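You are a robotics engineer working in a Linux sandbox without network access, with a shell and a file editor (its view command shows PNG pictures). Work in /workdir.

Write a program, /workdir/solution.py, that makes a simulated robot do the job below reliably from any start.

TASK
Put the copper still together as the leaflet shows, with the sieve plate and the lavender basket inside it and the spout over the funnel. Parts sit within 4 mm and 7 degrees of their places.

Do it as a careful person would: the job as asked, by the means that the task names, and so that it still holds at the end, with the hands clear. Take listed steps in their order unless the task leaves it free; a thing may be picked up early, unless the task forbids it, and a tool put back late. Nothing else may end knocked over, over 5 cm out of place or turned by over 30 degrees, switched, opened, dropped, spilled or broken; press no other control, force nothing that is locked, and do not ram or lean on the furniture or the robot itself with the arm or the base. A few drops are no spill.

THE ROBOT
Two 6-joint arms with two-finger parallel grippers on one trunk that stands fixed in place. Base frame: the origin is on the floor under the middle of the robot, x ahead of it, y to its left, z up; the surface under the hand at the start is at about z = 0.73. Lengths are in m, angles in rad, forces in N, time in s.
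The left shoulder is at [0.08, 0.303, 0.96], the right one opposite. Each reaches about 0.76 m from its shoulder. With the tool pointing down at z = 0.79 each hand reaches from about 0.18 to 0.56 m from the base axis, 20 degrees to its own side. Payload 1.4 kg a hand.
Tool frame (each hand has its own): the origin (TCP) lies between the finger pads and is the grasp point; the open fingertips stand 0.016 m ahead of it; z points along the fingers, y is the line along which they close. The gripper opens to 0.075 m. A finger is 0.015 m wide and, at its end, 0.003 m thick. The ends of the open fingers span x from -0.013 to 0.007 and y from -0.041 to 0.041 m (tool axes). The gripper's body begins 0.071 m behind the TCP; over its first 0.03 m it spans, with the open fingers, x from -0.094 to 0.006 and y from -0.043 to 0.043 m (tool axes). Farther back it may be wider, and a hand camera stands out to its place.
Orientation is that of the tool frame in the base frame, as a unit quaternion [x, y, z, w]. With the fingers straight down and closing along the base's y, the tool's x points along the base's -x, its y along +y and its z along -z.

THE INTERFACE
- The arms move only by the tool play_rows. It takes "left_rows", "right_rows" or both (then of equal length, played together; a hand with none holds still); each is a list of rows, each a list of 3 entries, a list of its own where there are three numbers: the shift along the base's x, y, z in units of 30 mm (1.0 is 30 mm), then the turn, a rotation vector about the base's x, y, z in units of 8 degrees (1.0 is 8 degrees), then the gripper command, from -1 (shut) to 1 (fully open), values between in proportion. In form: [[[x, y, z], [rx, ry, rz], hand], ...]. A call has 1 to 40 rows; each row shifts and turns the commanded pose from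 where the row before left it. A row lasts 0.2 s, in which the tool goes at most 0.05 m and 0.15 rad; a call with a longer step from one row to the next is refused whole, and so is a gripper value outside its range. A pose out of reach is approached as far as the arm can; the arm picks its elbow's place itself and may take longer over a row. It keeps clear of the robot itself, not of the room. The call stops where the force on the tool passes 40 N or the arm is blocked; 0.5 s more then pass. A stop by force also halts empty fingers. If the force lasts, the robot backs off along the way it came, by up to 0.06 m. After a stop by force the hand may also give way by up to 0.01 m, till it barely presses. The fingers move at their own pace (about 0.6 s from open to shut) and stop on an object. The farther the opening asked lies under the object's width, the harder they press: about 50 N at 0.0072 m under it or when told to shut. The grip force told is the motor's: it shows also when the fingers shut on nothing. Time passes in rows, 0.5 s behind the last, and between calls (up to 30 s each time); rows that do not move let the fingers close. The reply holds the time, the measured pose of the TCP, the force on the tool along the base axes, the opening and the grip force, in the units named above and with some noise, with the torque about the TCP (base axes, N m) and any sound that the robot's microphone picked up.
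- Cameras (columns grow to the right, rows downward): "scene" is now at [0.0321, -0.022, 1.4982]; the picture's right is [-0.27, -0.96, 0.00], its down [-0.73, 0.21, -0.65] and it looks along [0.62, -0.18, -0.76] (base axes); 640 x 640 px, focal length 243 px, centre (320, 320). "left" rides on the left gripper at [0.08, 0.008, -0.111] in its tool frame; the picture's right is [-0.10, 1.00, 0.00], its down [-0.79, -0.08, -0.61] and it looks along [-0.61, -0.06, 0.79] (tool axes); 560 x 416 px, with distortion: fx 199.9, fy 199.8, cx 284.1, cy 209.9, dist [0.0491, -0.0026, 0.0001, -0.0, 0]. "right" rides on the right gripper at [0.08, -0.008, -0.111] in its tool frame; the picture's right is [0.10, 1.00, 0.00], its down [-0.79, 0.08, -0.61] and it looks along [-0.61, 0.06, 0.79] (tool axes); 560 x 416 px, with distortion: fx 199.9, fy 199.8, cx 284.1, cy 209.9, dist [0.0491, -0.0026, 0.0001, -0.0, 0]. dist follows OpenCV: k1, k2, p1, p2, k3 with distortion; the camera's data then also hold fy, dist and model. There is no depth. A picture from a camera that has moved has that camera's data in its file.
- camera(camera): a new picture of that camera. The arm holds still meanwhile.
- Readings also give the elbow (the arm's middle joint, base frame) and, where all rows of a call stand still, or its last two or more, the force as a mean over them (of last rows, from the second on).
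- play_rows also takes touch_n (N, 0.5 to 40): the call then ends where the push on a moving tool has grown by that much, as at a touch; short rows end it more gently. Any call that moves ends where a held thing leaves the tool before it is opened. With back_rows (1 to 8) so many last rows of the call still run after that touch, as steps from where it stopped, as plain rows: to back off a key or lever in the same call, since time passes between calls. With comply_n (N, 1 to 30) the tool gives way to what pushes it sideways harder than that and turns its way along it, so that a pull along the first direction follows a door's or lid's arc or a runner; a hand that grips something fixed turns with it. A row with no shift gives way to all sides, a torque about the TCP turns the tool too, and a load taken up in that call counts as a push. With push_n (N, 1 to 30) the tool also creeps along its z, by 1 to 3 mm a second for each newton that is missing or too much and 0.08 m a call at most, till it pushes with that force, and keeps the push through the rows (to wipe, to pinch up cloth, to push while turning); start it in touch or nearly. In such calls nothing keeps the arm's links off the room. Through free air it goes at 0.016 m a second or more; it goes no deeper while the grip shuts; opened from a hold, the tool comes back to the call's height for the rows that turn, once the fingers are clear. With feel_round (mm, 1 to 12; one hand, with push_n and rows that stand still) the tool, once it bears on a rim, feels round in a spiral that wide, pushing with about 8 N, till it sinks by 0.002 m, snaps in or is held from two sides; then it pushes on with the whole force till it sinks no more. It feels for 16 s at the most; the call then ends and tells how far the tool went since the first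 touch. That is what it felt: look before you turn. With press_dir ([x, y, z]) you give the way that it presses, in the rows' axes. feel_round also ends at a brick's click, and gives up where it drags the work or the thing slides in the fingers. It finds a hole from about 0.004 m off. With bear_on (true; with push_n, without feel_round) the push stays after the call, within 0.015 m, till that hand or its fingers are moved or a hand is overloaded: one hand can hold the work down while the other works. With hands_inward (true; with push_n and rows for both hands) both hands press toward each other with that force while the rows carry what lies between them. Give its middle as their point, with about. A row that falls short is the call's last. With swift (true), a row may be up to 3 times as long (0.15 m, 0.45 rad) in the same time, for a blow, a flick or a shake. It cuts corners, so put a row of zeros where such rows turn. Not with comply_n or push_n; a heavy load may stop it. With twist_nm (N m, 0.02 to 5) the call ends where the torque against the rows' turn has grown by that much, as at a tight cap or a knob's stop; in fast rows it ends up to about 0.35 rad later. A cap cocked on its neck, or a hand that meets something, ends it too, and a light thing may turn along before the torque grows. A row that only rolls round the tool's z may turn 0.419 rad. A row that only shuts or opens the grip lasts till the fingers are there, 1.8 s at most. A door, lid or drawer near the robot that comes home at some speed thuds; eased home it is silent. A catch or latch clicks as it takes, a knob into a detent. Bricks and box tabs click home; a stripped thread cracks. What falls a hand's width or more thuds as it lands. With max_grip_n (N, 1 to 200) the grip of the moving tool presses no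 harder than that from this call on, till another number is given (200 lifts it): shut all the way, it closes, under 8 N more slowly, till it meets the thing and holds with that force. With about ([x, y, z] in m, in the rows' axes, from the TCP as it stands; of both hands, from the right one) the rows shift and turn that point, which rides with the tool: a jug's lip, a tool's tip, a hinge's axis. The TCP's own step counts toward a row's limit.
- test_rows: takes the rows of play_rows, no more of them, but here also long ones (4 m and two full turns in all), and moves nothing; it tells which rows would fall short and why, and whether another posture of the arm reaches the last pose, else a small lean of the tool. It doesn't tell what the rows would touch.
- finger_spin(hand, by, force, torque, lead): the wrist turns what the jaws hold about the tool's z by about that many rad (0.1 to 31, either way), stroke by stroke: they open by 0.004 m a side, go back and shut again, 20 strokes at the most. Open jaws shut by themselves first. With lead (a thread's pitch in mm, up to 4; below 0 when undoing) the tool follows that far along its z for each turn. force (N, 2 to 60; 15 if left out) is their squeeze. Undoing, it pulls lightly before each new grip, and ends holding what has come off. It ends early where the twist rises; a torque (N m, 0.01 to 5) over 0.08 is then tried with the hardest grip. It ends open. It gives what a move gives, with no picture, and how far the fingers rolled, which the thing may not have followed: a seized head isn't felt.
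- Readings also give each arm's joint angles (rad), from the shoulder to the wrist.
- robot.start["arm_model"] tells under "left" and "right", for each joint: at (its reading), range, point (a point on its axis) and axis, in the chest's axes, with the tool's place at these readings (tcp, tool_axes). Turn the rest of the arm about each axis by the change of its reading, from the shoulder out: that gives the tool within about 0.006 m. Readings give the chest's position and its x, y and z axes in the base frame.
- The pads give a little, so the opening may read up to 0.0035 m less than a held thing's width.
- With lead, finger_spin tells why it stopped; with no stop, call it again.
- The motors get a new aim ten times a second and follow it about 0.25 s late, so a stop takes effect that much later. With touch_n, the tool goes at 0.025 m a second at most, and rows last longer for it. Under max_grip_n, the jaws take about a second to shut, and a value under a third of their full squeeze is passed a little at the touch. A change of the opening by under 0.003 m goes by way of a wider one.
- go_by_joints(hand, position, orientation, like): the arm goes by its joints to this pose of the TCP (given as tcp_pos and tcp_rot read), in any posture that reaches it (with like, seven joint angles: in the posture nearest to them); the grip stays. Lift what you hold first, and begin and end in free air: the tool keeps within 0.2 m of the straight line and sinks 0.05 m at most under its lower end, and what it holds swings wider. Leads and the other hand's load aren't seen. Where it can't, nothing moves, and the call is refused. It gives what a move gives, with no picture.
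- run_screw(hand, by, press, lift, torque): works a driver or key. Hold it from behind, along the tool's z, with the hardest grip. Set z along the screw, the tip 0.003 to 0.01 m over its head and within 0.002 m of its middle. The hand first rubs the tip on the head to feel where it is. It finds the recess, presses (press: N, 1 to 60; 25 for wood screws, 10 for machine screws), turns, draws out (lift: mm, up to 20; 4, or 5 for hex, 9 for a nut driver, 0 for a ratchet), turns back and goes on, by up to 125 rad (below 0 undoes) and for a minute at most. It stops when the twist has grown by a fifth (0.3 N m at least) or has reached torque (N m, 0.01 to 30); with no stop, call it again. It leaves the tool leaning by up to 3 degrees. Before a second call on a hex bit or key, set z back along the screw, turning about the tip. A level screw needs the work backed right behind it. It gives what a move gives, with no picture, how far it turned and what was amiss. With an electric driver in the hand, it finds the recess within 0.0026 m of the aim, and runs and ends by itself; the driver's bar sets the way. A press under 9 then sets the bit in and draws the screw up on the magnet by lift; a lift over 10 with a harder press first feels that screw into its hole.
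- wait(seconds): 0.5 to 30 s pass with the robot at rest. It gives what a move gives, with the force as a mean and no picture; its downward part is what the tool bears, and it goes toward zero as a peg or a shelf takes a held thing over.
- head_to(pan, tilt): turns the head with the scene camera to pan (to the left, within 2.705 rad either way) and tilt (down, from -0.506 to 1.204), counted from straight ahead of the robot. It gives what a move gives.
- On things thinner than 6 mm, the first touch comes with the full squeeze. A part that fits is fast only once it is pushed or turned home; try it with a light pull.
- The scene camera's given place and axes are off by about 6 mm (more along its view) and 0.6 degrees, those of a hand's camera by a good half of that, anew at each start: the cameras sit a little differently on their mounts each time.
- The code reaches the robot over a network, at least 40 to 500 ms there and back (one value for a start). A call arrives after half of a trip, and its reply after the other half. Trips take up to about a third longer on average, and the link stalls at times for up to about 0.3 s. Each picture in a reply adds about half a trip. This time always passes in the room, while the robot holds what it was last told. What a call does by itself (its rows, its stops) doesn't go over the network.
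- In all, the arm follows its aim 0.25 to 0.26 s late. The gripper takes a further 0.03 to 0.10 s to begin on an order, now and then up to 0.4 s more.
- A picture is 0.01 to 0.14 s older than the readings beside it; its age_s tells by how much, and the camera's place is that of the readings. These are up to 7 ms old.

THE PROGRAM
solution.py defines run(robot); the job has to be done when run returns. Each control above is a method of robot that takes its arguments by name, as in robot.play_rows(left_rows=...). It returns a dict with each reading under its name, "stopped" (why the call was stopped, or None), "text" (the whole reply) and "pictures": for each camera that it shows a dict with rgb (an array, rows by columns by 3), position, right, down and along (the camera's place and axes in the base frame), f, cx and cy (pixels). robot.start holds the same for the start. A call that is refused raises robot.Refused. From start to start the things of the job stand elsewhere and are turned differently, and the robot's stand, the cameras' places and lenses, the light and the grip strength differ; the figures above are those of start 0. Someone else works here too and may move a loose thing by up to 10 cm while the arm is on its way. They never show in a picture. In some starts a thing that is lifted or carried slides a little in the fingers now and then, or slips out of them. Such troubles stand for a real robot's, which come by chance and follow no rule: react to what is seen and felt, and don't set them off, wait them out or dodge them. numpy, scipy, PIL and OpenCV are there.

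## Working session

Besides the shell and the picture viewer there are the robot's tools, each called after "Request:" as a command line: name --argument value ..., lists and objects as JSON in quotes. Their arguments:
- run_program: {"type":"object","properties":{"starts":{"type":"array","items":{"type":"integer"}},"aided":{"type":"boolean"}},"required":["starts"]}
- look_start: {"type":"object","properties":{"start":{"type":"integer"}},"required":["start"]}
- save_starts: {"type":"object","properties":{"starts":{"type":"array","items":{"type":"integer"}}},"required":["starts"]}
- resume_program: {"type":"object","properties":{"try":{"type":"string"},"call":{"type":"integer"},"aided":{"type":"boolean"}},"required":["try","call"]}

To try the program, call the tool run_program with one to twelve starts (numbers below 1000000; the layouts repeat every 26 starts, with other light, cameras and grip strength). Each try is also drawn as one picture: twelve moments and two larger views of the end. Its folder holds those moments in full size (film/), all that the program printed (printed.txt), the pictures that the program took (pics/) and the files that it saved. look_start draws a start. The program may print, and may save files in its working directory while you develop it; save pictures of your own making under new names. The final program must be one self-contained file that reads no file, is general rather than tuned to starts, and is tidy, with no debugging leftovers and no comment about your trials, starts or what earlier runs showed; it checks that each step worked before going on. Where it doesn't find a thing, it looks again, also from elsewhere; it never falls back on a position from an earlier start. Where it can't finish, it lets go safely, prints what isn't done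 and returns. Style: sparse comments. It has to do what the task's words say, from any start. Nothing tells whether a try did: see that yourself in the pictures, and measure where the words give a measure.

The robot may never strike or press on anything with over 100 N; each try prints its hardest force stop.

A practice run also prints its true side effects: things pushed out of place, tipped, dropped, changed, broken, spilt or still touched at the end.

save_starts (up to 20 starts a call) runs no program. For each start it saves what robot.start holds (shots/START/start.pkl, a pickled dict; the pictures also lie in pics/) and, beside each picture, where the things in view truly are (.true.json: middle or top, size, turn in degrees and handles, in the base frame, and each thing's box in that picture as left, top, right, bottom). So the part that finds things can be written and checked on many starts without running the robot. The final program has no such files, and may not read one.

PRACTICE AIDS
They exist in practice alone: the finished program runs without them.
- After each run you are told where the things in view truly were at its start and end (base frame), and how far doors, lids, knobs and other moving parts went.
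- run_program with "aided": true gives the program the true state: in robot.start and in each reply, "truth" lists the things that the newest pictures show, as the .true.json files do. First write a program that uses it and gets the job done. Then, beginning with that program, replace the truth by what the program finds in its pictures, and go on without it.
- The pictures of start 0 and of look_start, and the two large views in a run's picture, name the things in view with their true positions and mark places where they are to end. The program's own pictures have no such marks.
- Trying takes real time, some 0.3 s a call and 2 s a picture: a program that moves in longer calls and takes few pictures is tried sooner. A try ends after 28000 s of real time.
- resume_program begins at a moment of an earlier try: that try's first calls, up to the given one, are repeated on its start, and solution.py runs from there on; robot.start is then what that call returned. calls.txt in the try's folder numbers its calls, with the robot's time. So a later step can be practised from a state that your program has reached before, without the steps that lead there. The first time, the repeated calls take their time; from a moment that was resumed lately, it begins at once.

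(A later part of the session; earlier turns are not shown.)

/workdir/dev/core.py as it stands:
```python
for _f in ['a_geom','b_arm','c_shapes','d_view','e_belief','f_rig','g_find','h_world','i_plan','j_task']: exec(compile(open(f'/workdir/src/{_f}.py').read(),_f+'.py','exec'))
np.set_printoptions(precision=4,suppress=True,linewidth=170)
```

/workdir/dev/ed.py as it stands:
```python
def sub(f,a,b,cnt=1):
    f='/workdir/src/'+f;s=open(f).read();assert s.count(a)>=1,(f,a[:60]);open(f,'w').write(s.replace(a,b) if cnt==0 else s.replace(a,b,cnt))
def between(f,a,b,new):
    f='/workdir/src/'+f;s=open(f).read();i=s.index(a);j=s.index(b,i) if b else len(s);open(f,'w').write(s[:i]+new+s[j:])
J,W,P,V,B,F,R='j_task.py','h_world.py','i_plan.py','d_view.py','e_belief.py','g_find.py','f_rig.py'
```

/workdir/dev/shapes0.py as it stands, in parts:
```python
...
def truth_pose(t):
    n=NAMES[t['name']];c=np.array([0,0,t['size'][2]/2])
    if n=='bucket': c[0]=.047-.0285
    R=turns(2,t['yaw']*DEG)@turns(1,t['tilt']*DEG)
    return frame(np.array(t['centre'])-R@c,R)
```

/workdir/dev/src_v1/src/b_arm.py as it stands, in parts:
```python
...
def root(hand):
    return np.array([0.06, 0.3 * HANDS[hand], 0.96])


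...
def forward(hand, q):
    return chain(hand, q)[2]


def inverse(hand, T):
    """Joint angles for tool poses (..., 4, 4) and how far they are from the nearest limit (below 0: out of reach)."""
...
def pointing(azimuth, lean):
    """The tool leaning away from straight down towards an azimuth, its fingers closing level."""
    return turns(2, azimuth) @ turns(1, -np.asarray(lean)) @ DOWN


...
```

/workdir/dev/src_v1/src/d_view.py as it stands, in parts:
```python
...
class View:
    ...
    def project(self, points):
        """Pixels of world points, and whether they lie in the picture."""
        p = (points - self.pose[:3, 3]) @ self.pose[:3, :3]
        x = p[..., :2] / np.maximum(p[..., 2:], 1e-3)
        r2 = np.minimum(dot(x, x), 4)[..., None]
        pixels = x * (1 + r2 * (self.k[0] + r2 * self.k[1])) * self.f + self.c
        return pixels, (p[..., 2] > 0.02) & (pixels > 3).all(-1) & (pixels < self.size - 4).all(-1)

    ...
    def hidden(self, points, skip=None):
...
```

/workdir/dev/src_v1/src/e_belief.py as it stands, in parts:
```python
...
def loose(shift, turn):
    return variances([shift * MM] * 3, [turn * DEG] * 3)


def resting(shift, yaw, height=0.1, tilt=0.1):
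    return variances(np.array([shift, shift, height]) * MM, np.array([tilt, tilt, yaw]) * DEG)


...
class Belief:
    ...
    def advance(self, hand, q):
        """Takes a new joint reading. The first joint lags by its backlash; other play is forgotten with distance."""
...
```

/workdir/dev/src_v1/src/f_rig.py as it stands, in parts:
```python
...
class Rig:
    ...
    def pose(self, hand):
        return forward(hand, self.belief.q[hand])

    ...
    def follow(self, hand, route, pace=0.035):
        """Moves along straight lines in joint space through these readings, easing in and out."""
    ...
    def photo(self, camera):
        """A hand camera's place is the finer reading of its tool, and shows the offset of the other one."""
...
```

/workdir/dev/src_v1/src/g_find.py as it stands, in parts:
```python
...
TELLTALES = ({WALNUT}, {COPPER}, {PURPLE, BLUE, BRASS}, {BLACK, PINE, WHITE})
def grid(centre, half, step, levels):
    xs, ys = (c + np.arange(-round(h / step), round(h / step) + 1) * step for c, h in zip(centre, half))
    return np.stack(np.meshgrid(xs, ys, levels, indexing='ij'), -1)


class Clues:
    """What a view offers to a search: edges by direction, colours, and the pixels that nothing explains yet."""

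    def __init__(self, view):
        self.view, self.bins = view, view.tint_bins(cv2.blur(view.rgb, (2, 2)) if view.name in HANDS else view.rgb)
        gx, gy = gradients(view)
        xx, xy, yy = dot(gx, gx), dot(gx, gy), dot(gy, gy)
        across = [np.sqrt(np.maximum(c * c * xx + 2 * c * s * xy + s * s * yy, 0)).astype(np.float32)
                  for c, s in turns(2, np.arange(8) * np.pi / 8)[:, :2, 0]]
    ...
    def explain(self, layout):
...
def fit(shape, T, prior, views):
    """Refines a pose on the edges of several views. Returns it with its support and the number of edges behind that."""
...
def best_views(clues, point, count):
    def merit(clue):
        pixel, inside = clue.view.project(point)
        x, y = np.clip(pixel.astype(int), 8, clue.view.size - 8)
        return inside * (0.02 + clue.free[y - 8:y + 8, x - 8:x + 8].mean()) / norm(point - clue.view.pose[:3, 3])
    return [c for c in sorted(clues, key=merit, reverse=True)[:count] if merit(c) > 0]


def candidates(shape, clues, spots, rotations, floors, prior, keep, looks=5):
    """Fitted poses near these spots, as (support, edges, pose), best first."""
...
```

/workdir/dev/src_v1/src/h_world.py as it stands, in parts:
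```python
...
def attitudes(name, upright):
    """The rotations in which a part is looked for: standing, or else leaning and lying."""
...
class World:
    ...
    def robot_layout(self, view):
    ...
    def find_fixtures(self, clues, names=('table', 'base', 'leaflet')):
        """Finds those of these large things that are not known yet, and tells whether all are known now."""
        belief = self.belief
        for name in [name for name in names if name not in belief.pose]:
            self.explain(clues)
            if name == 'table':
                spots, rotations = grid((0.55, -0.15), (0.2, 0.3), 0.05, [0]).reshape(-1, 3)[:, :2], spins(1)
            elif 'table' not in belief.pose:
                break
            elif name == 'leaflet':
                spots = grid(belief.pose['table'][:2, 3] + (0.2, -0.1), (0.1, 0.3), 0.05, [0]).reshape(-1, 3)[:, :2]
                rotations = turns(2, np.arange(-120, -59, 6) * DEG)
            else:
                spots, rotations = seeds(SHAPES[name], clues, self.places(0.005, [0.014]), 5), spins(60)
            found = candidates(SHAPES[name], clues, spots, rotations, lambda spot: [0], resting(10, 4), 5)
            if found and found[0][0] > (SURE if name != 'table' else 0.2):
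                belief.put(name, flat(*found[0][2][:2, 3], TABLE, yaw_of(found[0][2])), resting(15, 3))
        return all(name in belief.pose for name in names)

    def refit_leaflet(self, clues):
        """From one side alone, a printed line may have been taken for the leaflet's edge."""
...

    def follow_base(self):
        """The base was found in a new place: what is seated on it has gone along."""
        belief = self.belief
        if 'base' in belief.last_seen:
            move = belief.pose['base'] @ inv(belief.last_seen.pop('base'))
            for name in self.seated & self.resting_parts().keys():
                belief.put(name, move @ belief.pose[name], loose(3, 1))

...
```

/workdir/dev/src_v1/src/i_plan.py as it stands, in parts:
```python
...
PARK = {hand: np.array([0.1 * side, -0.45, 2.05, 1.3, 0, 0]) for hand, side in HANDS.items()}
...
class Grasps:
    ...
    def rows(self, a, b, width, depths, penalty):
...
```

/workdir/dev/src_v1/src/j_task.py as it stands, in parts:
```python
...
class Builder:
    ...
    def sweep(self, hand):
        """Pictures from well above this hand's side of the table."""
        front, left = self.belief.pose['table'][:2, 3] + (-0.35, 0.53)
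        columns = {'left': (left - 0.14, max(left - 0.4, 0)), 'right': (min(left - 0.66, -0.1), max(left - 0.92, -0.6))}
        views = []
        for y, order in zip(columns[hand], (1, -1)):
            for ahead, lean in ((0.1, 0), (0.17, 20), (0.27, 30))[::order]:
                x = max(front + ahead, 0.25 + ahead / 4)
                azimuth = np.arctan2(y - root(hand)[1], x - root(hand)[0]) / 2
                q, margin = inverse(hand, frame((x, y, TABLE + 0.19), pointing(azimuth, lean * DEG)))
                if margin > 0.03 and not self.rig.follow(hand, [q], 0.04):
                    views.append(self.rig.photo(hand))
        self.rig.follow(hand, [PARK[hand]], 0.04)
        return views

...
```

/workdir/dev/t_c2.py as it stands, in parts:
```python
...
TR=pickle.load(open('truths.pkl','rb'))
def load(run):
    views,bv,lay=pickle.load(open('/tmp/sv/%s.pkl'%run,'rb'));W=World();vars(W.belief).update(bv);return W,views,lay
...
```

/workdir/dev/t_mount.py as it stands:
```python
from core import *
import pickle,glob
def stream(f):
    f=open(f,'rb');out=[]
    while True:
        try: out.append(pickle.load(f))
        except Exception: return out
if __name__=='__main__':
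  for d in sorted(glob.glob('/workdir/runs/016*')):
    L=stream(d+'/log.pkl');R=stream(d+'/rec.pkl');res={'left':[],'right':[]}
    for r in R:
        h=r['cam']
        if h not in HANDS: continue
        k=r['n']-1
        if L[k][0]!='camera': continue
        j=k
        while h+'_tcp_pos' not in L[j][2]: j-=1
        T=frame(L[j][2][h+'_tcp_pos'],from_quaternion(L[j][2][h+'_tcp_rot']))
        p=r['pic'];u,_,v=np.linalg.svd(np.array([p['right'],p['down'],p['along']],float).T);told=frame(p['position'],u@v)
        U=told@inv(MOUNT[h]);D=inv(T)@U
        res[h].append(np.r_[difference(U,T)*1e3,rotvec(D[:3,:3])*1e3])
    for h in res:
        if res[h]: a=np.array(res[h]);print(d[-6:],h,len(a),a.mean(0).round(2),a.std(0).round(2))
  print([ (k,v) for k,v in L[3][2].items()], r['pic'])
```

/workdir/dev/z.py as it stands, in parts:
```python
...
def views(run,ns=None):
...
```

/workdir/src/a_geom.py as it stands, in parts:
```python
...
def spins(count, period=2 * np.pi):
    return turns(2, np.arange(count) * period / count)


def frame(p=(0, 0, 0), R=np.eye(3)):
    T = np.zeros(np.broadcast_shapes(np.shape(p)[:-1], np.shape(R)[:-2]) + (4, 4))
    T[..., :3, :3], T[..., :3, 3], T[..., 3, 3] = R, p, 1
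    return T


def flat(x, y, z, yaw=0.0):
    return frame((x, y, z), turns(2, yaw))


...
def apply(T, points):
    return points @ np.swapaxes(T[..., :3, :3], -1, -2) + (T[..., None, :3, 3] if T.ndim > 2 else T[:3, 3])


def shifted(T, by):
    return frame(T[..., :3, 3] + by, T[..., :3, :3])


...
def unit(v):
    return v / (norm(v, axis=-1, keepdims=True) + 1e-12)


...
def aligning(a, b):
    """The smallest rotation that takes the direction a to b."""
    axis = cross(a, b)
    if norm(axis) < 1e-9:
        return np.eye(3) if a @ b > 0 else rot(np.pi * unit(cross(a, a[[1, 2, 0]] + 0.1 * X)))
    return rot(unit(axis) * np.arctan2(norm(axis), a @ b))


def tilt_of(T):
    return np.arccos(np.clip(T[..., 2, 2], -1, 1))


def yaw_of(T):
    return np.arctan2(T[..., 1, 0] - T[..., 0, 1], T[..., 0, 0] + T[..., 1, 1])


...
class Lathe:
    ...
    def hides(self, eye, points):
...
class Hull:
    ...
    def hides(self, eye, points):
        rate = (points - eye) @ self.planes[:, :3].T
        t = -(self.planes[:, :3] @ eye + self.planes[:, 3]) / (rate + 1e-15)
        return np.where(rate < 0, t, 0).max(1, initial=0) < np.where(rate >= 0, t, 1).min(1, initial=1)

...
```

```bash
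cd /workdir/dev; cat > t_c3.py <<'E'
"""what does each model score at the true place of each part"""
from t_c2 import *
def cover(name,T,clues):
    shape=SHAPES[name];centre=apply(T,shape.centre);tot=[]
    own=LIKENESS[list(shape.colours-{ANY})].max(0);ground=LIKENESS[[GREY,PINE,WALNUT]].max(0)
    for c in best_views(clues,centre,5):
        eye=c.view.pose[:3,3];R=aligning(Z,unit(centre-eye))
        pts=centre+grid((0,0),[1.3*shape.radius]*2,2*MM,[0]).reshape(-1,3)@R.T;pts=eye+1.5*(pts-eye)
        px,ins=c.view.project(pts);px=px[ins].astype(int);b=inv(T);on=shape.hides(apply(b,eye),apply(b,pts[ins]))
        bins=c.bins[px[:,1],px[:,0]];fr=c.free[px[:,1],px[:,0]]
        tot.append(((own-ground)[bins]*fr*on).sum()*4)
    return np.mean(tot)
if __name__=='__main__':
    run=sys.argv[1];W,views,lay=load(run);B=W.belief;tr=TR[lay];G=B.pose['base']@inv(truth_pose(tr['base']));clues=[Clues(v) for v in views];W.explain(clues)
    for p in sys.argv[2].split(','):
        spot=apply(G,np.array(tr[p]['centre']))[:2]
        if p=='bucket': spot=(G@truth_pose(tr[p]))[:2,3]
        print('at',p,spot,tr[p]['tilt'])
        for n in sys.argv[3].split(','):
            for up in (True,False):
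                t=time.time();sh=TUB if n=='bucket' else SHAPES[n]
                f=candidates(sh,clues,[spot],attitudes(n,up),functools.partial(W.floors,n),loose(3,6 if up else 12),3)
                print('   %-12s %d %.1fs'%(n,up,time.time()-t),' '.join('[%.2f/%d t%.0f d%.0f c%.0f]'%(s,w,tilt_of(T)/DEG,norm(apply(T,sh.centre)[:2]-spot)*1e3,cover(n,T,clues)) for s,w,T in f))
E
export OMP_NUM_THREADS=1 OPENBLAS_NUM_THREADS=1
(python t_c3.py 029_start60 coil,column coil,column,helmet,bucket,boiler > /tmp/a.txt &  python t_c3.py 029_start60 funnel,thermometer,burner funnel,thermometer,sieve,burner > /tmp/b.txt; wait); cat /tmp/a.txt /tmp/b.txt
```

```text
at coil [ 0.3577 -0.4083] 0
   coil         1 0.0s [0.64/112 t2 d3 c976]
   coil         0 0.5s [0.46/115 t18 d7 c852] [0.42/123 t18 d4 c926] [0.37/143 t20 d9 c782]
   column       1 0.1s [0.52/188 t4 d2 c925]
   column       0 0.5s [0.48/181 t176 d2 c870] [0.47/204 t18 d7 c921] [0.39/192 t18 d6 c677]
   helmet       1 0.1s [0.46/137 t4 d5 c998]
   helmet       0 0.7s [0.45/147 t54 d4 c989] [0.45/142 t55 d3 c956] [0.42/165 t46 d9 c944]
   bucket       1 0.1s [0.35/178 t2 d8 c490]
   bucket       0 0.5s [0.40/183 t26 d17 c19] [0.30/176 t47 d18 c363] [0.29/217 t25 d14 c355]
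   boiler       1 0.1s [0.25/233 t6 d5 c281]
   boiler       0 0.7s [0.29/223 t27 d13 c396] [0.28/228 t21 d12 c378] [0.27/205 t39 d16 c411]
at column [0.7141 0.0425] 0
   coil         1 0.0s [0.18/139 t8 d18 c-449]
   coil         0 0.4s [0.36/132 t36 d14 c804] [0.35/135 t35 d12 c837] [0.31/140 t35 d12 c659]
   column       1 0.0s [0.54/233 t3 d2 c1113]
   column       0 0.4s [0.57/198 t1 d1 c1136] [0.56/200 t2 d2 c1110] [0.45/231 t174 d5 c1107]
   helmet       1 0.0s [0.27/140 t15 d4 c625]
   helmet       0 0.5s [0.39/137 t177 d6 c790] [0.33/172 t104 d7 c539] [0.30/130 t30 d2 c711]
   bucket       1 0.0s [0.27/223 t9 d12 c-501]
   bucket       0 0.4s [0.28/170 t90 d11 c-295] [0.26/205 t91 d13 c-297] [0.23/184 t92 d15 c-446]
   boiler       1 0.1s [0.14/308 t5 d13 c-588]
   boiler       0 0.7s [0.18/278 t33 d16 c-480] [0.17/317 t111 d18 c-468] [0.14/238 t47 d15 c-510]
at funnel [ 0.3214 -0.4812] 0
   funnel       1 0.0s [0.63/57 t4 d16 c69]
   funnel       0 0.3s [0.61/59 t54 d7 c65] [0.60/54 t57 d4 c69] [0.58/62 t15 d11 c62]
   thermometer  1 0.0s [0.63/48 t1 d17 c67]
   thermometer  0 0.3s [0.56/55 t22 d11 c53] [0.45/78 t40 d11 c50] [0.34/56 t104 d5 c67]
   sieve        1 0.0s [0.49/43 t5 d7 c8]
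   sieve        0 0.2s [0.50/46 t165 d14 c38] [0.49/42 t41 d14 c54] [0.43/40 t41 d16 c49]
   burner       1 0.0s [0.20/44 t2 d2 c65]
   burner       0 0.4s [0.22/48 t37 d3 c36] [0.13/74 t101 d16 c-11] [0.12/84 t96 d20 c-33]
at thermometer [ 0.4796 -0.7267] 0
   funnel       1 0.1s [0.30/128 t5 d10 c39]
   funnel       0 0.4s [0.35/98 t51 d11 c54] [0.33/94 t58 d8 c48] [0.31/93 t50 d11 c45]
   thermometer  1 0.1s [0.36/95 t4 d4 c54]
   thermometer  0 0.6s [0.36/98 t16 d9 c54] [0.36/100 t15 d4 c59] [0.32/91 t58 d6 c65]
   sieve        1 0.1s [0.20/98 t2 d14 c57]
   sieve        0 0.5s [0.34/53 t110 d17 c16] [0.31/73 t120 d12 c31] [0.31/60 t118 d15 c17]
   burner       1 0.1s [0.12/99 t3 d15 c51]
   burner       0 0.5s [0.21/66 t89 d8 c3] [0.20/77 t39 d4 c15] [0.17/72 t50 d8 c10]
at burner [ 0.4089 -0.0395] 0
   funnel       1 0.0s [0.15/122 t7 d10 c-368]
   funnel       0 0.4s [0.23/58 t177 d2 c-163] [0.20/107 t50 d8 c-141] [0.11/78 t60 d9 c-347]
   thermometer  1 0.0s [0.17/101 t4 d4 c-143]
   thermometer  0 0.5s [0.19/100 t34 d6 c-97] [0.15/74 t178 d9 c-88] [0.11/88 t67 d3 c-72]
   sieve        1 0.0s [0.27/29 t3 d7 c479]
   sieve        0 0.3s [0.28/102 t117 d2 c341] [0.26/79 t34 d4 c339] [0.26/103 t120 d5 c195]
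   burner       1 0.0s [0.47/91 t2 d1 c618]
   burner       0 0.4s [0.48/112 t1 d2 c571] [0.48/101 t3 d1 c604] [0.40/100 t37 d4 c574]
```

```bash
cd /workdir; cat dev/crop.py; cat dev/sheet.py; python dev/sheet.py 029_start60 1 16 2>&1 | tail -2
```

```text
import glob,cv2,numpy as np,json,sys
run,a,b=sys.argv[1],int(sys.argv[2]),int(sys.argv[3]); P=np.array(eval(sys.argv[4])); rad=float(sys.argv[5]); N=int(sys.argv[6]) if len(sys.argv)>6 else 24
num=lambda f:int(f.split('/')[-1].split('_')[0])
out=[]
for f in sorted(glob.glob(f'/workdir/runs/{run}/pics/*.png'),key=num):
    if not a<=num(f)<=b: continue
    j=json.load(open(f[:-4]+'.json'))
    R=np.array([j['right'],j['down'],j['along']]); p=R@(P-np.array(j['position']))
    if p[2]<0.03 or p[2]>0.33: continue
    u=p[:2]/p[2]*j['f']+(j['cx'],j['cy'])
    im=cv2.imread(f); r=int(rad/p[2]*j['f'])
    if u[0]<30 or u[1]<30 or u[0]>im.shape[1]-30 or u[1]>270: continue
    c=cv2.getRectSubPix(im,(2*r,2*r),tuple(map(float,u))); c=cv2.resize(c[::-1,::-1],(250,250),interpolation=cv2.INTER_CUBIC)
    cv2.putText(c,f.split('/')[-1][:-4],(5,20),0,0.6,(0,255,255),2); out.append(c)
print(len(out))
if len(out)>N: out=[out[int(k)] for k in np.linspace(0,len(out)-1,N)]
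while len(out)%6: out.append(0*out[0])
cv2.imwrite('/workdir/pics/a.png',np.vstack([np.hstack(out[i:i+6]) for i in range(0,len(out),6)]))
import glob,cv2,numpy as np,sys
run,a,b=sys.argv[1],int(sys.argv[2]),int(sys.argv[3])
fs=sorted(glob.glob(f'/workdir/runs/{run}/pics/*.png'),key=lambda f:int(f.split('/')[-1].split('_')[0]))
fs=[f for f in fs if a<=int(f.split('/')[-1].split('_')[0])<=b]
if len(sys.argv)>4: fs=[f for f in fs if sys.argv[4] in f.split('/')[-1]]
print([f.split('/')[-1] for f in fs])
ims=[]
for f in fs[:12]:
    im=cv2.imread(f)
    if 'scene' in f: im=im[110:526,40:600].copy()
    cv2.putText(im,f.split('/')[-1],(5,20),0,0.7,(0,255,255),2); ims.append(im)
while len(ims)%3: ims.append(0*ims[0])
cv2.imwrite('/workdir/pics/a.png',np.vstack([np.hstack(ims[i:i+3]) for i in range(0,len(ims),3)]))
['005_scene.png', '008_left.png', '012_right.png', '014_right.png']
```

```bash
cd /workdir; cat > dev/t_c4.py <<'E'
"""crops of survey views round a part"""
from t_c2 import *
run=sys.argv[1];W,views,lay=load(run);B=W.belief;tr=TR[lay];G=B.pose['base']@inv(truth_pose(tr['base']));clues=[Clues(v) for v in views];W.explain(clues);rows=[]
for p in sys.argv[2].split(','):
    c=apply(G,np.array(tr[p]['centre']));ims=[]
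    for cl in best_views(clues,c,5):
        v=cl.view;u=v.project(c)[0];r=int(0.06*v.f[0]/((c-v.pose[:3,3])@v.pose[:3,2]))
        im=cv2.getRectSubPix(v.rgb[...,::-1].copy(),(2*r,2*r),tuple(map(float,u)));im=cv2.resize(im[::-1,::-1] if v.name in HANDS else im,(280,280),interpolation=cv2.INTER_CUBIC)
        cv2.putText(im,'%s %d'%(p,views.index(v)),(5,20),0,.6,(0,255,255),1);ims.append(im)
    while len(ims)<5: ims.append(np.zeros((280,280,3),np.uint8))
    rows.append(np.hstack(ims))
cv2.imwrite('/workdir/pics/a.png',np.vstack(rows))
E
cd dev; python t_c4.py 029_start60 funnel,thermometer,coil,column
```

```text
(no output)
```

View /workdir/pics/a.png

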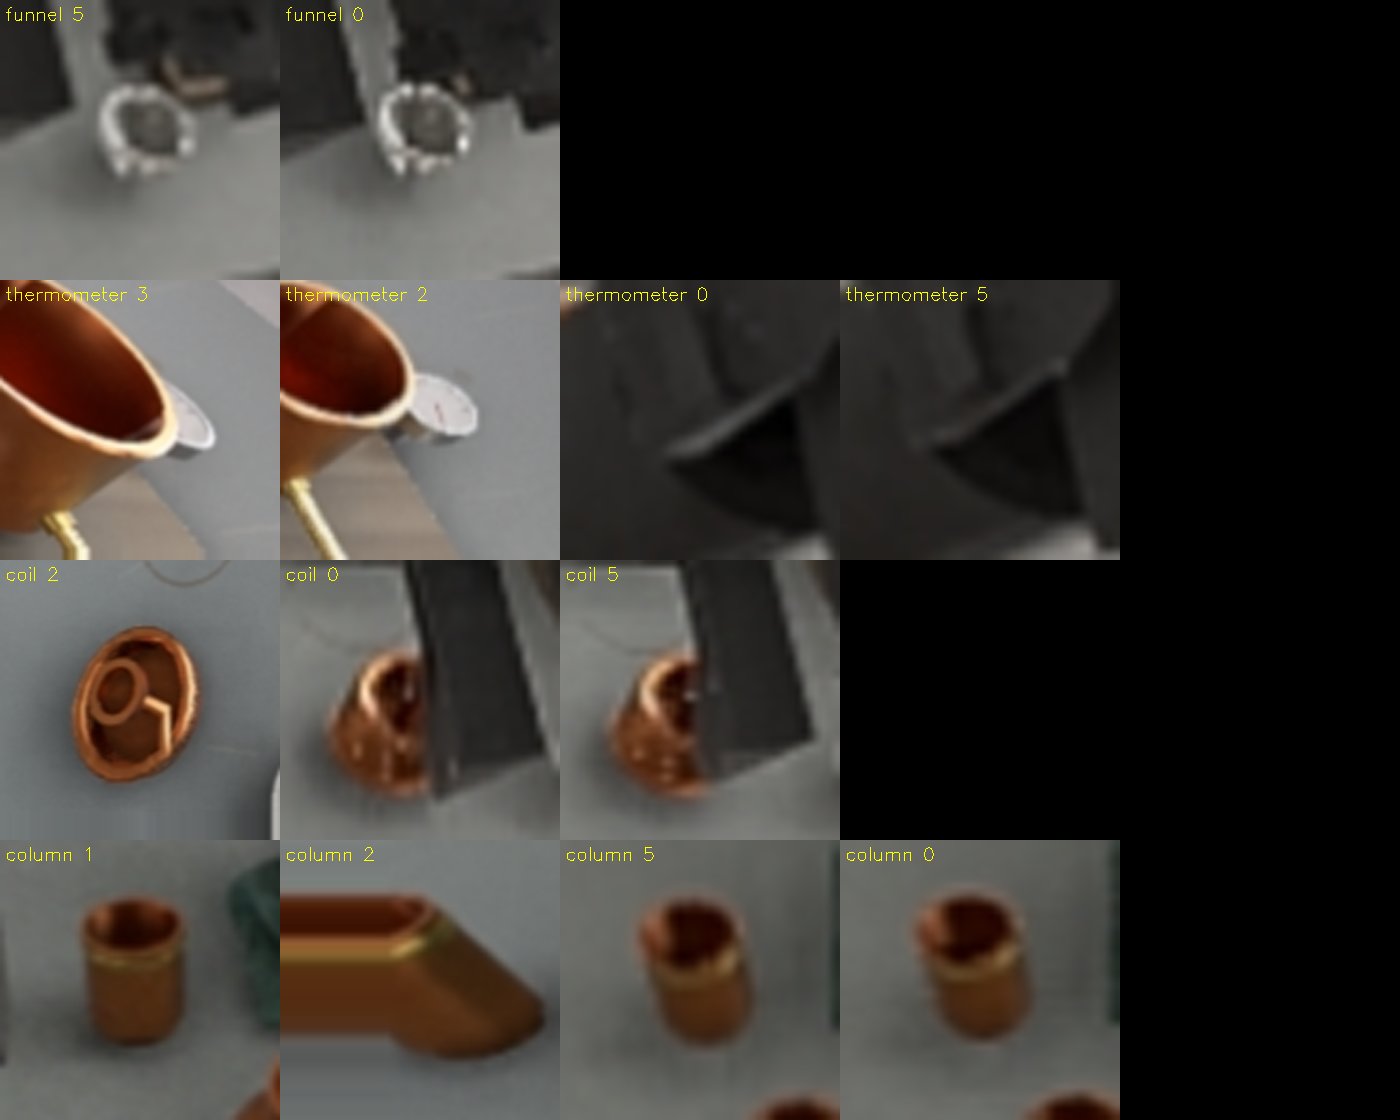

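```bash
cd /workdir/dev; cat > t_c5.py <<'E'
from t_c2 import *
seen=set()
for run in sorted(f[:-4] for f in os.listdir('/tmp/sv')):
    W,views,lay=load(run)
    if lay in seen: continue
    seen.add(lay);B=W.belief;tr=TR[lay];G=B.pose['base']@inv(truth_pose(tr['base']))
    P=np.array([apply(G,np.array(tr[n]['centre'])) for n in PARTS]);cnt=np.zeros(len(P),int)
    for v in views:
        if v.name in HANDS:
            v.blockers=v.fixed;cnt+=v.project(P)[1]&~v.hidden(P)&(norm(P-v.pose[:3,3],axis=1)<0.42)
    print(lay,run,len(views),'table',B.pose['table'][:2,3].round(2),'x',P[:,0].min().round(2),P[:,0].max().round(2),'y',P[:,1].min().round(2),P[:,1].max().round(2),cnt)
E
python t_c5.py | sort -n
```

```text
0 019_start0 12 table [ 0.62 -0.22] x 0.34 0.66 y -0.65 0.22 [2 2 4 2 3 3 5 4 4 4 3 4 3 1]
1 019_start1 14 table [ 0.62 -0.32] x 0.33 0.6 y -0.71 0.12 [3 2 4 2 5 4 6 1 4 5 2 3 5 2]
2 025_start2 14 table [ 0.57 -0.17] x 0.29 0.6 y -0.51 0.29 [4 3 3 2 2 4 2 3 3 2 4 5 4 2]
3 019_start3 14 table [0.57 0.03] x 0.27 0.64 y -0.41 0.45 [2 3 3 2 1 5 1 1 4 2 2 3 5 2]
4 025_start4 14 table [ 0.62 -0.12] x 0.34 0.62 y -0.56 0.31 [1 2 2 4 3 4 2 4 1 4 3 4 4 4]
5 025_start5 14 table [ 0.62 -0.22] x 0.35 0.66 y -0.65 0.22 [3 3 4 2 1 4 6 3 5 3 4 3 4 3]
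6 025_start6 14 table [ 0.55 -0.12] x 0.23 0.59 y -0.55 0.29 [4 2 4 3 2 2 3 5 4 4 2 4 5 2]
7 026_start7 14 table [ 0.62 -0.12] x 0.34 0.64 y -0.57 0.33 [3 2 3 5 2 2 6 1 3 2 3 5 4 3]
8 019_start8 14 table [ 0.61 -0.32] x 0.32 0.71 y -0.73 0.1 [1 3 4 2 6 4 5 2 3 2 4 5 5 3]
9 019_start9 14 table [ 0.53 -0.02] x 0.28 0.52 y -0.46 0.4 [4 2 2 2 3 1 5 4 6 4 5 5 4 3]
10 024_start10 14 table [ 0.57 -0.27] x 0.31 0.63 y -0.59 0.17 [4 3 4 4 4 3 3 2 3 3 3 4 4 5]
11 022_start11 14 table [0.48 0.03] x 0.18 0.49 y -0.35 0.45 [1 3 3 1 2 5 6 4 4 3 3 3 6 3]
12 019_start12 14 table [ 0.57 -0.27] x 0.28 0.6 y -0.72 0.17 [1 3 4 1 5 3 4 3 4 2 6 3 4 2]
13 019_start13 14 table [0.57 0.02] x 0.3 0.62 y -0.42 0.48 [2 2 4 2 2 2 6 5 3 3 5 3 6 3]
14 019_start14 14 table [0.48 0.02] x 0.19 0.59 y -0.42 0.43 [5 2 3 2 3 4 1 2 4 4 5 1 5 2]
15 022_start15 14 table [ 0.55 -0.02] x 0.26 0.54 y -0.48 0.39 [3 2 3 1 3 2 5 4 3 3 4 5 5 3]
16 024_start16 14 table [ 0.57 -0.03] x 0.33 0.66 y -0.46 0.45 [4 2 4 2 5 6 1 3 4 2 3 5 4 2]
17 022_start17 14 table [ 0.62 -0.02] x 0.29 0.65 y -0.45 0.41 [1 3 6 3 3 4 3 2 4 4 2 5 5 5]
18 029_start70 12 table [ 0.62 -0.22] x 0.32 0.69 y -0.66 0.21 [2 2 5 1 5 3 5 4 4 0 5 3 3 2]
19 024_start19 14 table [ 0.57 -0.18] x 0.27 0.65 y -0.61 0.24 [2 3 2 3 5 3 2 4 3 1 2 4 4 2]
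20 024_start20 14 table [ 0.62 -0.22] x 0.33 0.62 y -0.67 0.24 [3 2 4 1 5 2 6 4 3 3 3 2 4 3]
21 024_start21 14 table [0.57 0.03] x 0.29 0.6 y -0.41 0.5 [3 2 3 1 2 4 3 4 1 4 4 2 5 3]
22 024_start22 14 table [0.57 0.02] x 0.29 0.61 y -0.4 0.47 [3 2 3 4 4 5 5 4 5 3 3 1 5 3]
23 024_start23 14 table [ 0.46 -0.12] x 0.19 0.49 y -0.57 0.33 [3 2 5 5 3 3 5 1 2 4 3 2 5 4]
24 025_start24 14 table [0.54 0.03] x 0.26 0.68 y -0.37 0.44 [5 2 2 4 3 3 4 4 3 3 1 1 5 4]
25 025_start25 14 table [ 0.57 -0.08] x 0.3 0.65 y -0.52 0.36 [4 2 5 2 2 3 1 5 3 4 2 4 4 3]
```

```bash
cd /workdir/dev; python - <<'E'
from t_c2 import *
from t_mount import stream
for run in sorted(f[:-4] for f in os.listdir('/tmp/sv')):
    W,views,lay=load(run)
    if len(views)!=14: 
        print(run,len(views))
        for n,k,r in stream('/workdir/runs/%s/log.pkl'%run)[:32]:
            if r.get('stopped'): print('   ',n,list(k),r['stopped'],r['text'][:200])
E
head -c 1500 ../runs/029_start60/calls.txt
```

```text
019_start0 12
027_start34 12
029_start60 6
029_start70 12
1 2.5 s play_rows
2 4.8 s play_rows
3 6.2 s head_to
4 6.5 s camera
5 14.8 s play_rows
6 15.1 s camera
7 19.3 s play_rows
8 22.7 s play_rows
9 23.0 s camera
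10 25.5 s play_rows
11 25.8 s camera
12 28.3 s play_rows
13 28.5 s camera
14 32.6 s play_rows
15 33.0 s camera
16 67.2 s play_rows
17 67.5 s camera
18 72.4 s play_rows
19 75.9 s play_rows
20 76.1 s camera
21 79.8 s play_rows
22 80.1 s camera
23 84.1 s play_rows
24 84.4 s camera
25 88.6 s play_rows
26 88.9 s camera
27 92.8 s play_rows
28 93.1 s camera
29 96.6 s play_rows
30 96.8 s camera
31 101.7 s play_rows
32 106.1 s play_rows
33 106.4 s camera
34 111.2 s play_rows
35 111.4 s camera
36 123.7 s play_rows
37 124.0 s camera
38 128.7 s play_rows
39 132.2 s play_rows
40 132.5 s camera
41 136.2 s play_rows
42 136.5 s camera
43 145.6 s play_rows
44 145.8 s camera
45 152.3 s play_rows
46 152.6 s camera
47 156.3 s play_rows
48 156.6 s camera
49 160.2 s play_rows
50 160.4 s camera
51 165.2 s play_rows
52 169.6 s play_rows
53 169.9 s camera
54 174.7 s play_rows
55 175.0 s camera
56 184.3 s camera
57 185.4 s camera
58 186.4 s camera
59 187.3 s camera
60 188.2 s camera
61 189.1 s camera
62 199.2 s play_rows
63 199.7 s camera
64 205.1 s play_rows
65 208.7 s play_rows
66 208.9 s camera
67 212.9 s play_rows
68 213.1 s camera
69 217.2 s play_rows
70 217.5 s camera
71 224.0 s play_rows
72 224.3 s camera
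73 228.2 s play_rows
74 228.5 s camera
75 232.2 s play_rows
76 232.4 s camera
77 237.2 s play_rows
78 241.6 s play_rows
79 241.9 s camera
```

```bash
cd /workdir/dev; python - <<'E'
from t_c2 import *
from t_mount import stream
for run in ['029_start60','027_start34','029_start70','019_start8']:
    W,views,lay=load(run);print(run,W.belief.pose['table'][:3,3],[ (v.name[0],forward(v.name,v.q[v.name])[:2,3].round(2).tolist()) for v in views if v.name in HANDS])
    v=views[0];W2=World();
    for h in HANDS: W2.belief.advance(h,v.q[h])
    v.pose=v.told;v.white=None;v.fixed=v.blockers=W2.robot_layout(v);c=[Clues(v)];W2.explain(c)
    spots=grid((0.55, -0.15), (0.2, 0.3), 0.05, [0]).reshape(-1, 3)[:, :2]
    f=candidates(SHAPES['table'], c, spots, spins(1), lambda spot: [0], resting(10, 4), 5)
    print([(round(s,2),int(w),T[:2,3].round(3).tolist()) for s,w,T in f])
E
cp /workdir/runs/029_start60/pics/005_scene.png /workdir/pics/a.png
```

```text
029_start60 [ 0.6707 -0.321   0.7301] [('l', [0.5, 0.06]), ('r', [0.43, -0.45]), ('r', [0.5, -0.46]), ('r', [0.6, -0.46])]
[(np.float64(0.48), 214, [0.683, -0.327]), (np.float64(0.46), 210, [0.549, -0.327]), (np.float64(0.44), 204, [0.697, -0.327]), (np.float64(0.39), 255, [0.55, 0.006]), (np.float64(0.37), 254, [0.55, -0.061])]
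027_start34 [ 0.6187 -0.322   0.7303] [('l', [0.37, 0.08]), ('l', [0.44, 0.07]), ('l', [0.54, 0.07]), ('l', [0.45, 0.0]), ('l', [0.37, 0.0]), ('r', [0.37, -0.44]), ('r', [0.44, -0.45]), ('r', [0.55, -0.45]), ('r', [0.44, -0.6]), ('r', [0.37, -0.6])]
[(np.float64(0.57), 227, [0.624, -0.317]), (np.float64(0.49), 219, [0.683, -0.317]), (np.float64(0.45), 212, [0.548, -0.317]), (np.float64(0.39), 254, [0.547, 0.012]), (np.float64(0.37), 230, [0.663, -0.316])]
029_start70 [ 0.6172 -0.2199  0.7301] [('l', [0.37, 0.17]), ('l', [0.44, 0.16]), ('l', [0.54, 0.17]), ('l', [0.44, 0.0]), ('l', [0.37, -0.0]), ('r', [0.36, -0.35]), ('r', [0.44, -0.35]), ('r', [0.54, -0.35]), ('r', [0.44, -0.6]), ('r', [0.37, -0.6])]
[(np.float64(0.59), 239, [0.618, -0.221]), (np.float64(0.44), 259, [0.618, -0.131]), (np.float64(0.44), 257, [0.618, -0.08]), (np.float64(0.41), 254, [0.618, 0.021]), (np.float64(0.41), 259, [0.618, 0.118])]
019_start8 [ 0.6139 -0.3206  0.7301] [('l', [0.37, 0.07]), ('l', [0.44, 0.07]), ('l', [0.54, 0.07]), ('l', [0.54, 0.0]), ('l', [0.44, 0.0]), ('l', [0.37, -0.0]), ('r', [0.37, -0.45]), ('r', [0.44, -0.45]), ('r', [0.54, -0.45]), ('r', [0.54, -0.6]), ('r', [0.44, -0.6]), ('r', [0.37, -0.6])]
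[(np.float64(0.6), 227, [0.618, -0.318]), (np.float64(0.47), 225, [0.678, -0.319]), (np.float64(0.45), 192, [0.543, -0.318]), (np.float64(0.43), 215, [0.687, -0.318]), (np.float64(0.41), 253, [0.622, 0.016])]
```

View /workdir/pics/a.png

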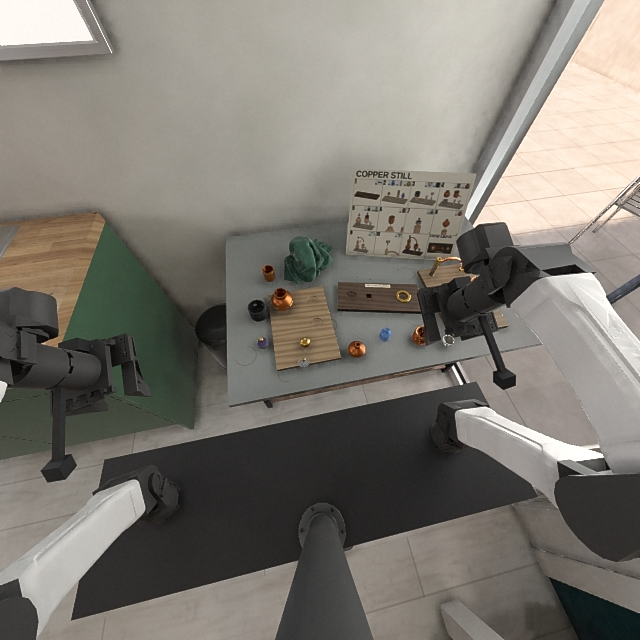

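```bash
cd /workdir/dev; cat > t_c6.py <<'E'
from t_c2 import *
for run in sys.argv[1:]:
    W,views,lay=load(run)
    v=views[0];W2=World();
    for h in HANDS: W2.belief.advance(h,v.q[h])
    v.pose=v.told;v.white=None;v.fixed=v.blockers=W2.robot_layout(v);c=[Clues(v)];W2.explain(c)
    spots=grid((0.55, -0.15), (0.2, 0.3), 0.05, [0]).reshape(-1, 3)[:, :2];t=time.time()
    f=candidates(SHAPES['table'], c, spots, spins(1), lambda spot: [0], resting(10, 4), 30)
    T0=W.belief.pose['table'];sec=[x for x in f if norm(x[2][:2,3]-f[0][2][:2,3])>.02][0]
    cl=[Clues(v) for v in load(run)[1]];vs=[c.view for c in cl];W.explain(cl,['table'])
    g=[fit(SHAPES['table'],shifted(T0,d*X),resting(10,1),vs) for d in np.arange(-8,9)*.01];g.sort(key=lambda x:-x[1]);sec2=[x for x in g if norm(x[0][:2,3]-g[0][0][:2,3])>.02][0]
    print(run,'%.1fs'%(time.time()-t),'best %.2f'%f[0][0],((f[0][2]-T0)[:2,3]*1e3).round(0),'second %.2f'%sec[0],((sec[2]-T0)[:2,3]*1e3).round(0),'| all views %.2f'%g[0][1],((g[0][0]-T0)[:2,3]*1e3).round(0),'%.2f'%sec2[1],flush=True)
E
export OMP_NUM_THREADS=1 OPENBLAS_NUM_THREADS=1
L=$(ls /tmp/sv | sed 's/.pkl//'); A=$(echo "$L" | head -22); B=$(echo "$L" | tail -22)
(python t_c6.py $A > /tmp/c2a.txt 2>&1 &  python t_c6.py $B > /tmp/c2b.txt 2>&1; wait); cat /tmp/c2a.txt /tmp/c2b.txt
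```

```text
019_start0 14.2s best 0.57 [ 8. -1.] second 0.48 [-231.   -3.] | all views 0.64 [-1.  1.] 0.51
019_start1 16.8s best 0.64 [2. 8.] second 0.51 [   0. -121.] | all views 0.64 [-1.  1.] 0.46
019_start12 16.8s best 0.59 [-12.  -2.] second 0.49 [-11.  63.] | all views 0.59 [-1.  2.] 0.41
019_start13 16.6s best 0.54 [10. 25.] second 0.50 [10. 93.] | all views 0.67 [-2. -1.] 0.50
019_start14 15.7s best 0.52 [17.  0.] second 0.48 [70.  0.] | all views 0.66 [0. 0.] 0.58
019_start3 15.8s best 0.57 [4. 9.] second 0.51 [ 5. 72.] | all views 0.66 [-1. -1.] 0.47
019_start8 16.5s best 0.60 [4. 2.] second 0.47 [64.  2.] | all views 0.61 [0. 1.] 0.49
019_start9 15.7s best 0.46 [18. -3.] second 0.41 [50. 23.] | all views 0.63 [ 0. -0.] 0.50
022_start11 16.0s best 0.53 [-3.  9.] second 0.49 [39.  7.] | all views 0.64 [-0. -1.] 0.53
022_start15 15.7s best 0.60 [ 18. -12.] second 0.58 [ 18. -44.] | all views 0.53 [-8. -5.] 0.42
022_start17 16.2s best 0.62 [-11.  22.] second 0.50 [-11. -56.] | all views 0.69 [-2. -0.] 0.44
024_start10 15.8s best 0.60 [-3. 14.] second 0.48 [-3. 62.] | all views 0.66 [-1. -0.] 0.52
024_start16 16.9s best 0.59 [-9.  3.] second 0.52 [ -9. -86.] | all views 0.66 [-2. -1.] 0.45
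024_start19 16.3s best 0.58 [-12.  12.] second 0.49 [-14. 348.] | all views 0.71 [-1. -0.] 0.53
024_start20 15.8s best 0.64 [-3.  5.] second 0.49 [-4. 46.] | all views 0.64 [-1.  1.] 0.47
024_start21 15.1s best 0.58 [2. 3.] second 0.51 [   1. -107.] | all views 0.62 [-0. -1.] 0.47
024_start22 15.9s best 0.69 [ 3. -5.] second 0.56 [   2. -106.] | all views 0.69 [-2. -0.] 0.54
024_start23 15.3s best 0.57 [-17.  -3.] second 0.49 [ 7. -2.] | all views 0.55 [-3.  0.] 0.53
025_start2 16.0s best 0.60 [-6.  5.] second 0.49 [ -3. 336.] | all views 0.67 [-1. -0.] 0.49
025_start24 15.8s best 0.49 [2. 4.] second 0.40 [39.  4.] | all views 0.50 [-18.  -5.] 0.42
025_start25 16.0s best 0.66 [-2. 11.] second 0.58 [  -2. -143.] | all views 0.62 [-1.  1.] 0.48
025_start4 14.9s best 0.58 [-4. 14.] second 0.49 [  -2. -341.] | all views 0.67 [-2. -1.] 0.49
025_start5 17.1s best 0.57 [-7.  7.] second 0.48 [43.  7.] | all views 0.68 [-1.  0.] 0.52
025_start6 16.5s best 0.65 [ 5. 11.] second 0.53 [  4. 125.] | all views 0.52 [-19.  -4.] 0.51
026_start7 16.4s best 0.59 [-6. 11.] second 0.48 [-272.   11.] | all views 0.70 [-0. -0.] 0.50
027_start28 15.9s best 0.61 [-0. 10.] second 0.51 [ -2. 342.] | all views 0.71 [-1. -1.] 0.53
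027_start29 15.8s best 0.63 [0. 3.] second 0.50 [   1. -102.] | all views 0.66 [-2. -1.] 0.52
027_start33 15.0s best 0.69 [-2.  2.] second 0.52 [ -2. 118.] | all views 0.68 [-1. -0.] 0.51
027_start34 14.2s best 0.57 [5. 5.] second 0.50 [ 5. 94.] | all views 0.60 [-2.  1.] 0.48
027_start36 15.6s best 0.65 [-12.   3.] second 0.53 [ -12. -143.] | all views 0.66 [-1. -0.] 0.50
027_start43 16.7s best 0.56 [5. 3.] second 0.49 [  5. -83.] | all views 0.60 [-1. -1.] 0.43
027_start45 15.9s best 0.57 [ 1. -1.] second 0.48 [ -5. 341.] | all views 0.60 [-1.  2.] 0.45
029_start59 16.4s best 0.60 [ 1. 12.] second 0.51 [  1. -78.] | all views 0.60 [-1.  1.] 0.44
029_start60 3.1s best 0.58 [-46.  -6.] second 0.48 [12. -6.] | all views 0.60 [-56.   3.] 0.53
029_start61 15.3s best 0.57 [5. 6.] second 0.49 [ 5. 55.] | all views 0.51 [ 1. -1.] 0.47
029_start62 15.7s best 0.61 [-5. 10.] second 0.48 [-251.   12.] | all views 0.67 [-1.  0.] 0.49
029_start63 16.1s best 0.51 [3. 6.] second 0.50 [48.  5.] | all views 0.55 [ 1. -1.] 0.51
029_start64 16.2s best 0.61 [ 4. -8.] second 0.52 [60. -8.] | all views 0.65 [-1.  0.] 0.51
029_start65 15.1s best 0.59 [-2. 11.] second 0.50 [-2. 58.] | all views 0.66 [-2. -1.] 0.48
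029_start66 16.4s best 0.61 [-18.  10.] second 0.52 [-45.   9.] | all views 0.66 [1. 0.] 0.58
029_start67 15.8s best 0.43 [3. 3.] second 0.37 [-32.   3.] | all views 0.56 [-7. -2.] 0.43
029_start68 15.5s best 0.64 [4. 9.] second 0.52 [  4. 102.] | all views 0.65 [-1. -1.] 0.49
029_start69 15.4s best 0.58 [3. 2.] second 0.51 [   2. -347.] | all views 0.59 [ 0. -0.] 0.44
029_start70 14.1s best 0.59 [ 0. -1.] second 0.49 [-74.  -1.] | all views 0.64 [-1.  0.] 0.50
```

```bash
cd /workdir; ls -la src; head -5 solution.py; ls /tmp/sv | wc -l; ls /tmp/sp | wc -l; grep -n "refit_leaflet\|TELLTALES" src/*
```

```text
total 160
drwxr-xr-x 2 agent agent  4096 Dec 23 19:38 .
drwxr-xr-x 8 agent agent  4096 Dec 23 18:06 ..
-rw-r--r-- 1 agent agent 13935 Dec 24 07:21 a_geom.py
-rw-r--r-- 1 agent agent  3470 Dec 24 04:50 b_arm.py
-rw-r--r-- 1 agent agent  7784 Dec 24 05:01 c_shapes.py
-rw-r--r-- 1 agent agent  9158 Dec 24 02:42 d_view.py
-rw-r--r-- 1 agent agent 12809 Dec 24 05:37 e_belief.py
-rw-r--r-- 1 agent agent  3686 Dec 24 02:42 f_rig.py
-rw-r--r-- 1 agent agent  8489 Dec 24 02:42 g_find.py
-rw-r--r-- 1 agent agent 25386 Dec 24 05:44 h_world.py
-rw-r--r-- 1 agent agent 18172 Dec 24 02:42 i_plan.py
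-rw-r--r-- 1 agent agent 32622 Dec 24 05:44 j_task.py
import sys,os; os.environ['OMP_NUM_THREADS']=os.environ['OPENBLAS_NUM_THREADS']='1'; sys.path.insert(0,'/workdir/dev')
from spy import *
def run(robot): go(robot)
44
44
src/g_find.py:6:TELLTALES = ({WALNUT}, {COPPER}, {PURPLE, BLUE, BRASS}, {BLACK, PINE, WHITE})
src/g_find.py:45:        colours = next(list(c & shape.colours) for c in TELLTALES if c & shape.colours)
src/h_world.py:156:    def refit_leaflet(self, clues):
src/j_task.py:188:        world.refit_leaflet(clues)
```

```bash
cd /workdir/dev; cp -r ../src src_v8; python - <<'E'
from ed import *
sub(W,"""            found = candidates(SHAPES[name], clues, spots, rotations, lambda spot: [0], resting(10, 4), 5)
""","""            found = candidates(SHAPES[name], clues, spots, rotations, lambda spot: [0], resting(10, 4),
                               30 if name == 'table' else 5)
""")
between(W,"    def refit_leaflet","    def follow_base",'''    def refit_fixtures(self, clues):
        """From one side alone, some other line may have been taken for the table's or the leaflet's edge."""
        pose, views = self.belief.pose, [clue.view for clue in clues]
        for name, step, count in (('table', 0.015 * X, 5), ('table', 0.015 * Y, 5), ('leaflet', 0.01 * Y, 3)):
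            if name in pose:
                self.explain(clues, [name])
                starts = pose[name] @ frame(np.outer(np.arange(-count, count + 1), step))
                T = max((fit(SHAPES[name], T, resting(10, 3), views) for T in starts), key=lambda f: f[1])[0]
                pose[name] = flat(*T[:2, 3], TABLE, yaw_of(T))

''')
sub(J,"world.refit_leaflet(clues)","world.refit_fixtures(clues)")
between(J,"        columns = {'left': (left - 0.14","        self.rig.follow(hand, [PARK[hand]], 0.04)",'''        middle, views = max(left - 0.4, -0.03), []
        columns = {'left': (left - 0.14, middle), 'right': np.linspace(middle - 0.19, max(left - 0.92, -0.6), 3)}
        for y, order in zip(columns[hand], (1, -1, 1)):
            for ahead, lean in ((0.1, 0), (0.17, 20), (0.27, 30))[::order]:
                spot = np.array([max(front + ahead, 0.25 + ahead / 4), y, TABLE + 0.19])
                out = (spot - root(hand)) * (1, 1, 0)
                R = pointing(np.arctan2(out[1], out[0]) / 2, lean * DEG)
                q, margin = inverse(hand, frame(spot - np.outer(np.arange(0, 0.4, 0.03), out), R))
                if (margin > 0.03).any() and not self.rig.follow(hand, q[margin > 0.03][:1], 0.04):
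                    views.append(self.rig.photo(hand))
''')
sub(F,"""class Clues:""",'''def telltale(shape):
    return next(sorted(colours & shape.colours) for colours in TELLTALES if colours & shape.colours)


class Clues:''')
sub(F,"        colours = next(list(c & shape.colours) for c in TELLTALES if c & shape.colours)\n","        colours = telltale(shape)\n")
E
python - <<'E'
from core import *
for n in PARTS: print(n,telltale(SHAPES[n]))
for ty in (0.03,-0.12,-0.32):
  for tx in (0.46,0.62,0.68):
    front,left=tx-.35,ty+.53;middle=max(left-.4,-.03);o=''
    for hand,cols in {'left': (left - 0.14, middle), 'right': np.linspace(middle - 0.19, max(left - 0.92, -0.6), 3)}.items():
        for y in cols:
            o+=' |'
            for ahead,lean in ((0.1, 0), (0.17, 20), (0.27, 30)):
                spot = np.array([max(front + ahead, 0.25 + ahead / 4), y, TABLE + 0.19]);out = (spot - root(hand)) * (1, 1, 0)
                R = pointing(np.arctan2(out[1], out[0]) / 2, lean * DEG)
                q, margin = inverse(hand, frame(spot - np.outer(np.arange(0, 0.4, 0.03), out), R))
                o+=' %s'%(np.flatnonzero(margin>.03)[:1])
    print(tx,ty,o)
E
```

```text
flask [3]
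pillar [8]
burner [2]
funnel [6]
stove [5]
bucket [1]
boiler [1]
coil [1]
sieve [2]
column [1]
basket [2, 4]
helmet [1]
swan [1]
thermometer [6]
0.46 0.03  | [0] [0] [0] | [0] [0] [0] | [0] [0] [0] | [0] [0] [0] | [0] [0] [0]
0.62 0.03  | [0] [0] [0] | [0] [0] [0] | [0] [0] [0] | [0] [0] [0] | [0] [0] [0]
0.68 0.03  | [0] [0] [0] | [0] [0] [0] | [2] [0] [3] | [0] [0] [0] | [0] [0] [0]
0.46 -0.12  | [0] [0] [0] | [0] [0] [0] | [0] [0] [0] | [0] [0] [0] | [0] [0] [0]
0.62 -0.12  | [0] [0] [0] | [0] [0] [0] | [0] [0] [0] | [0] [0] [0] | [0] [0] [0]
0.68 -0.12  | [0] [0] [0] | [3] [1] [3] | [0] [0] [0] | [0] [0] [0] | [0] [0] [1]
0.46 -0.32  | [0] [0] [0] | [0] [0] [0] | [0] [0] [0] | [0] [0] [0] | [0] [0] [0]
0.62 -0.32  | [0] [0] [0] | [1] [0] [2] | [0] [0] [0] | [0] [0] [0] | [0] [0] [1]
0.68 -0.32  | [0] [0] [2] | [4] [2] [4] | [0] [0] [0] | [0] [0] [0] | [3] [1] [3]
```

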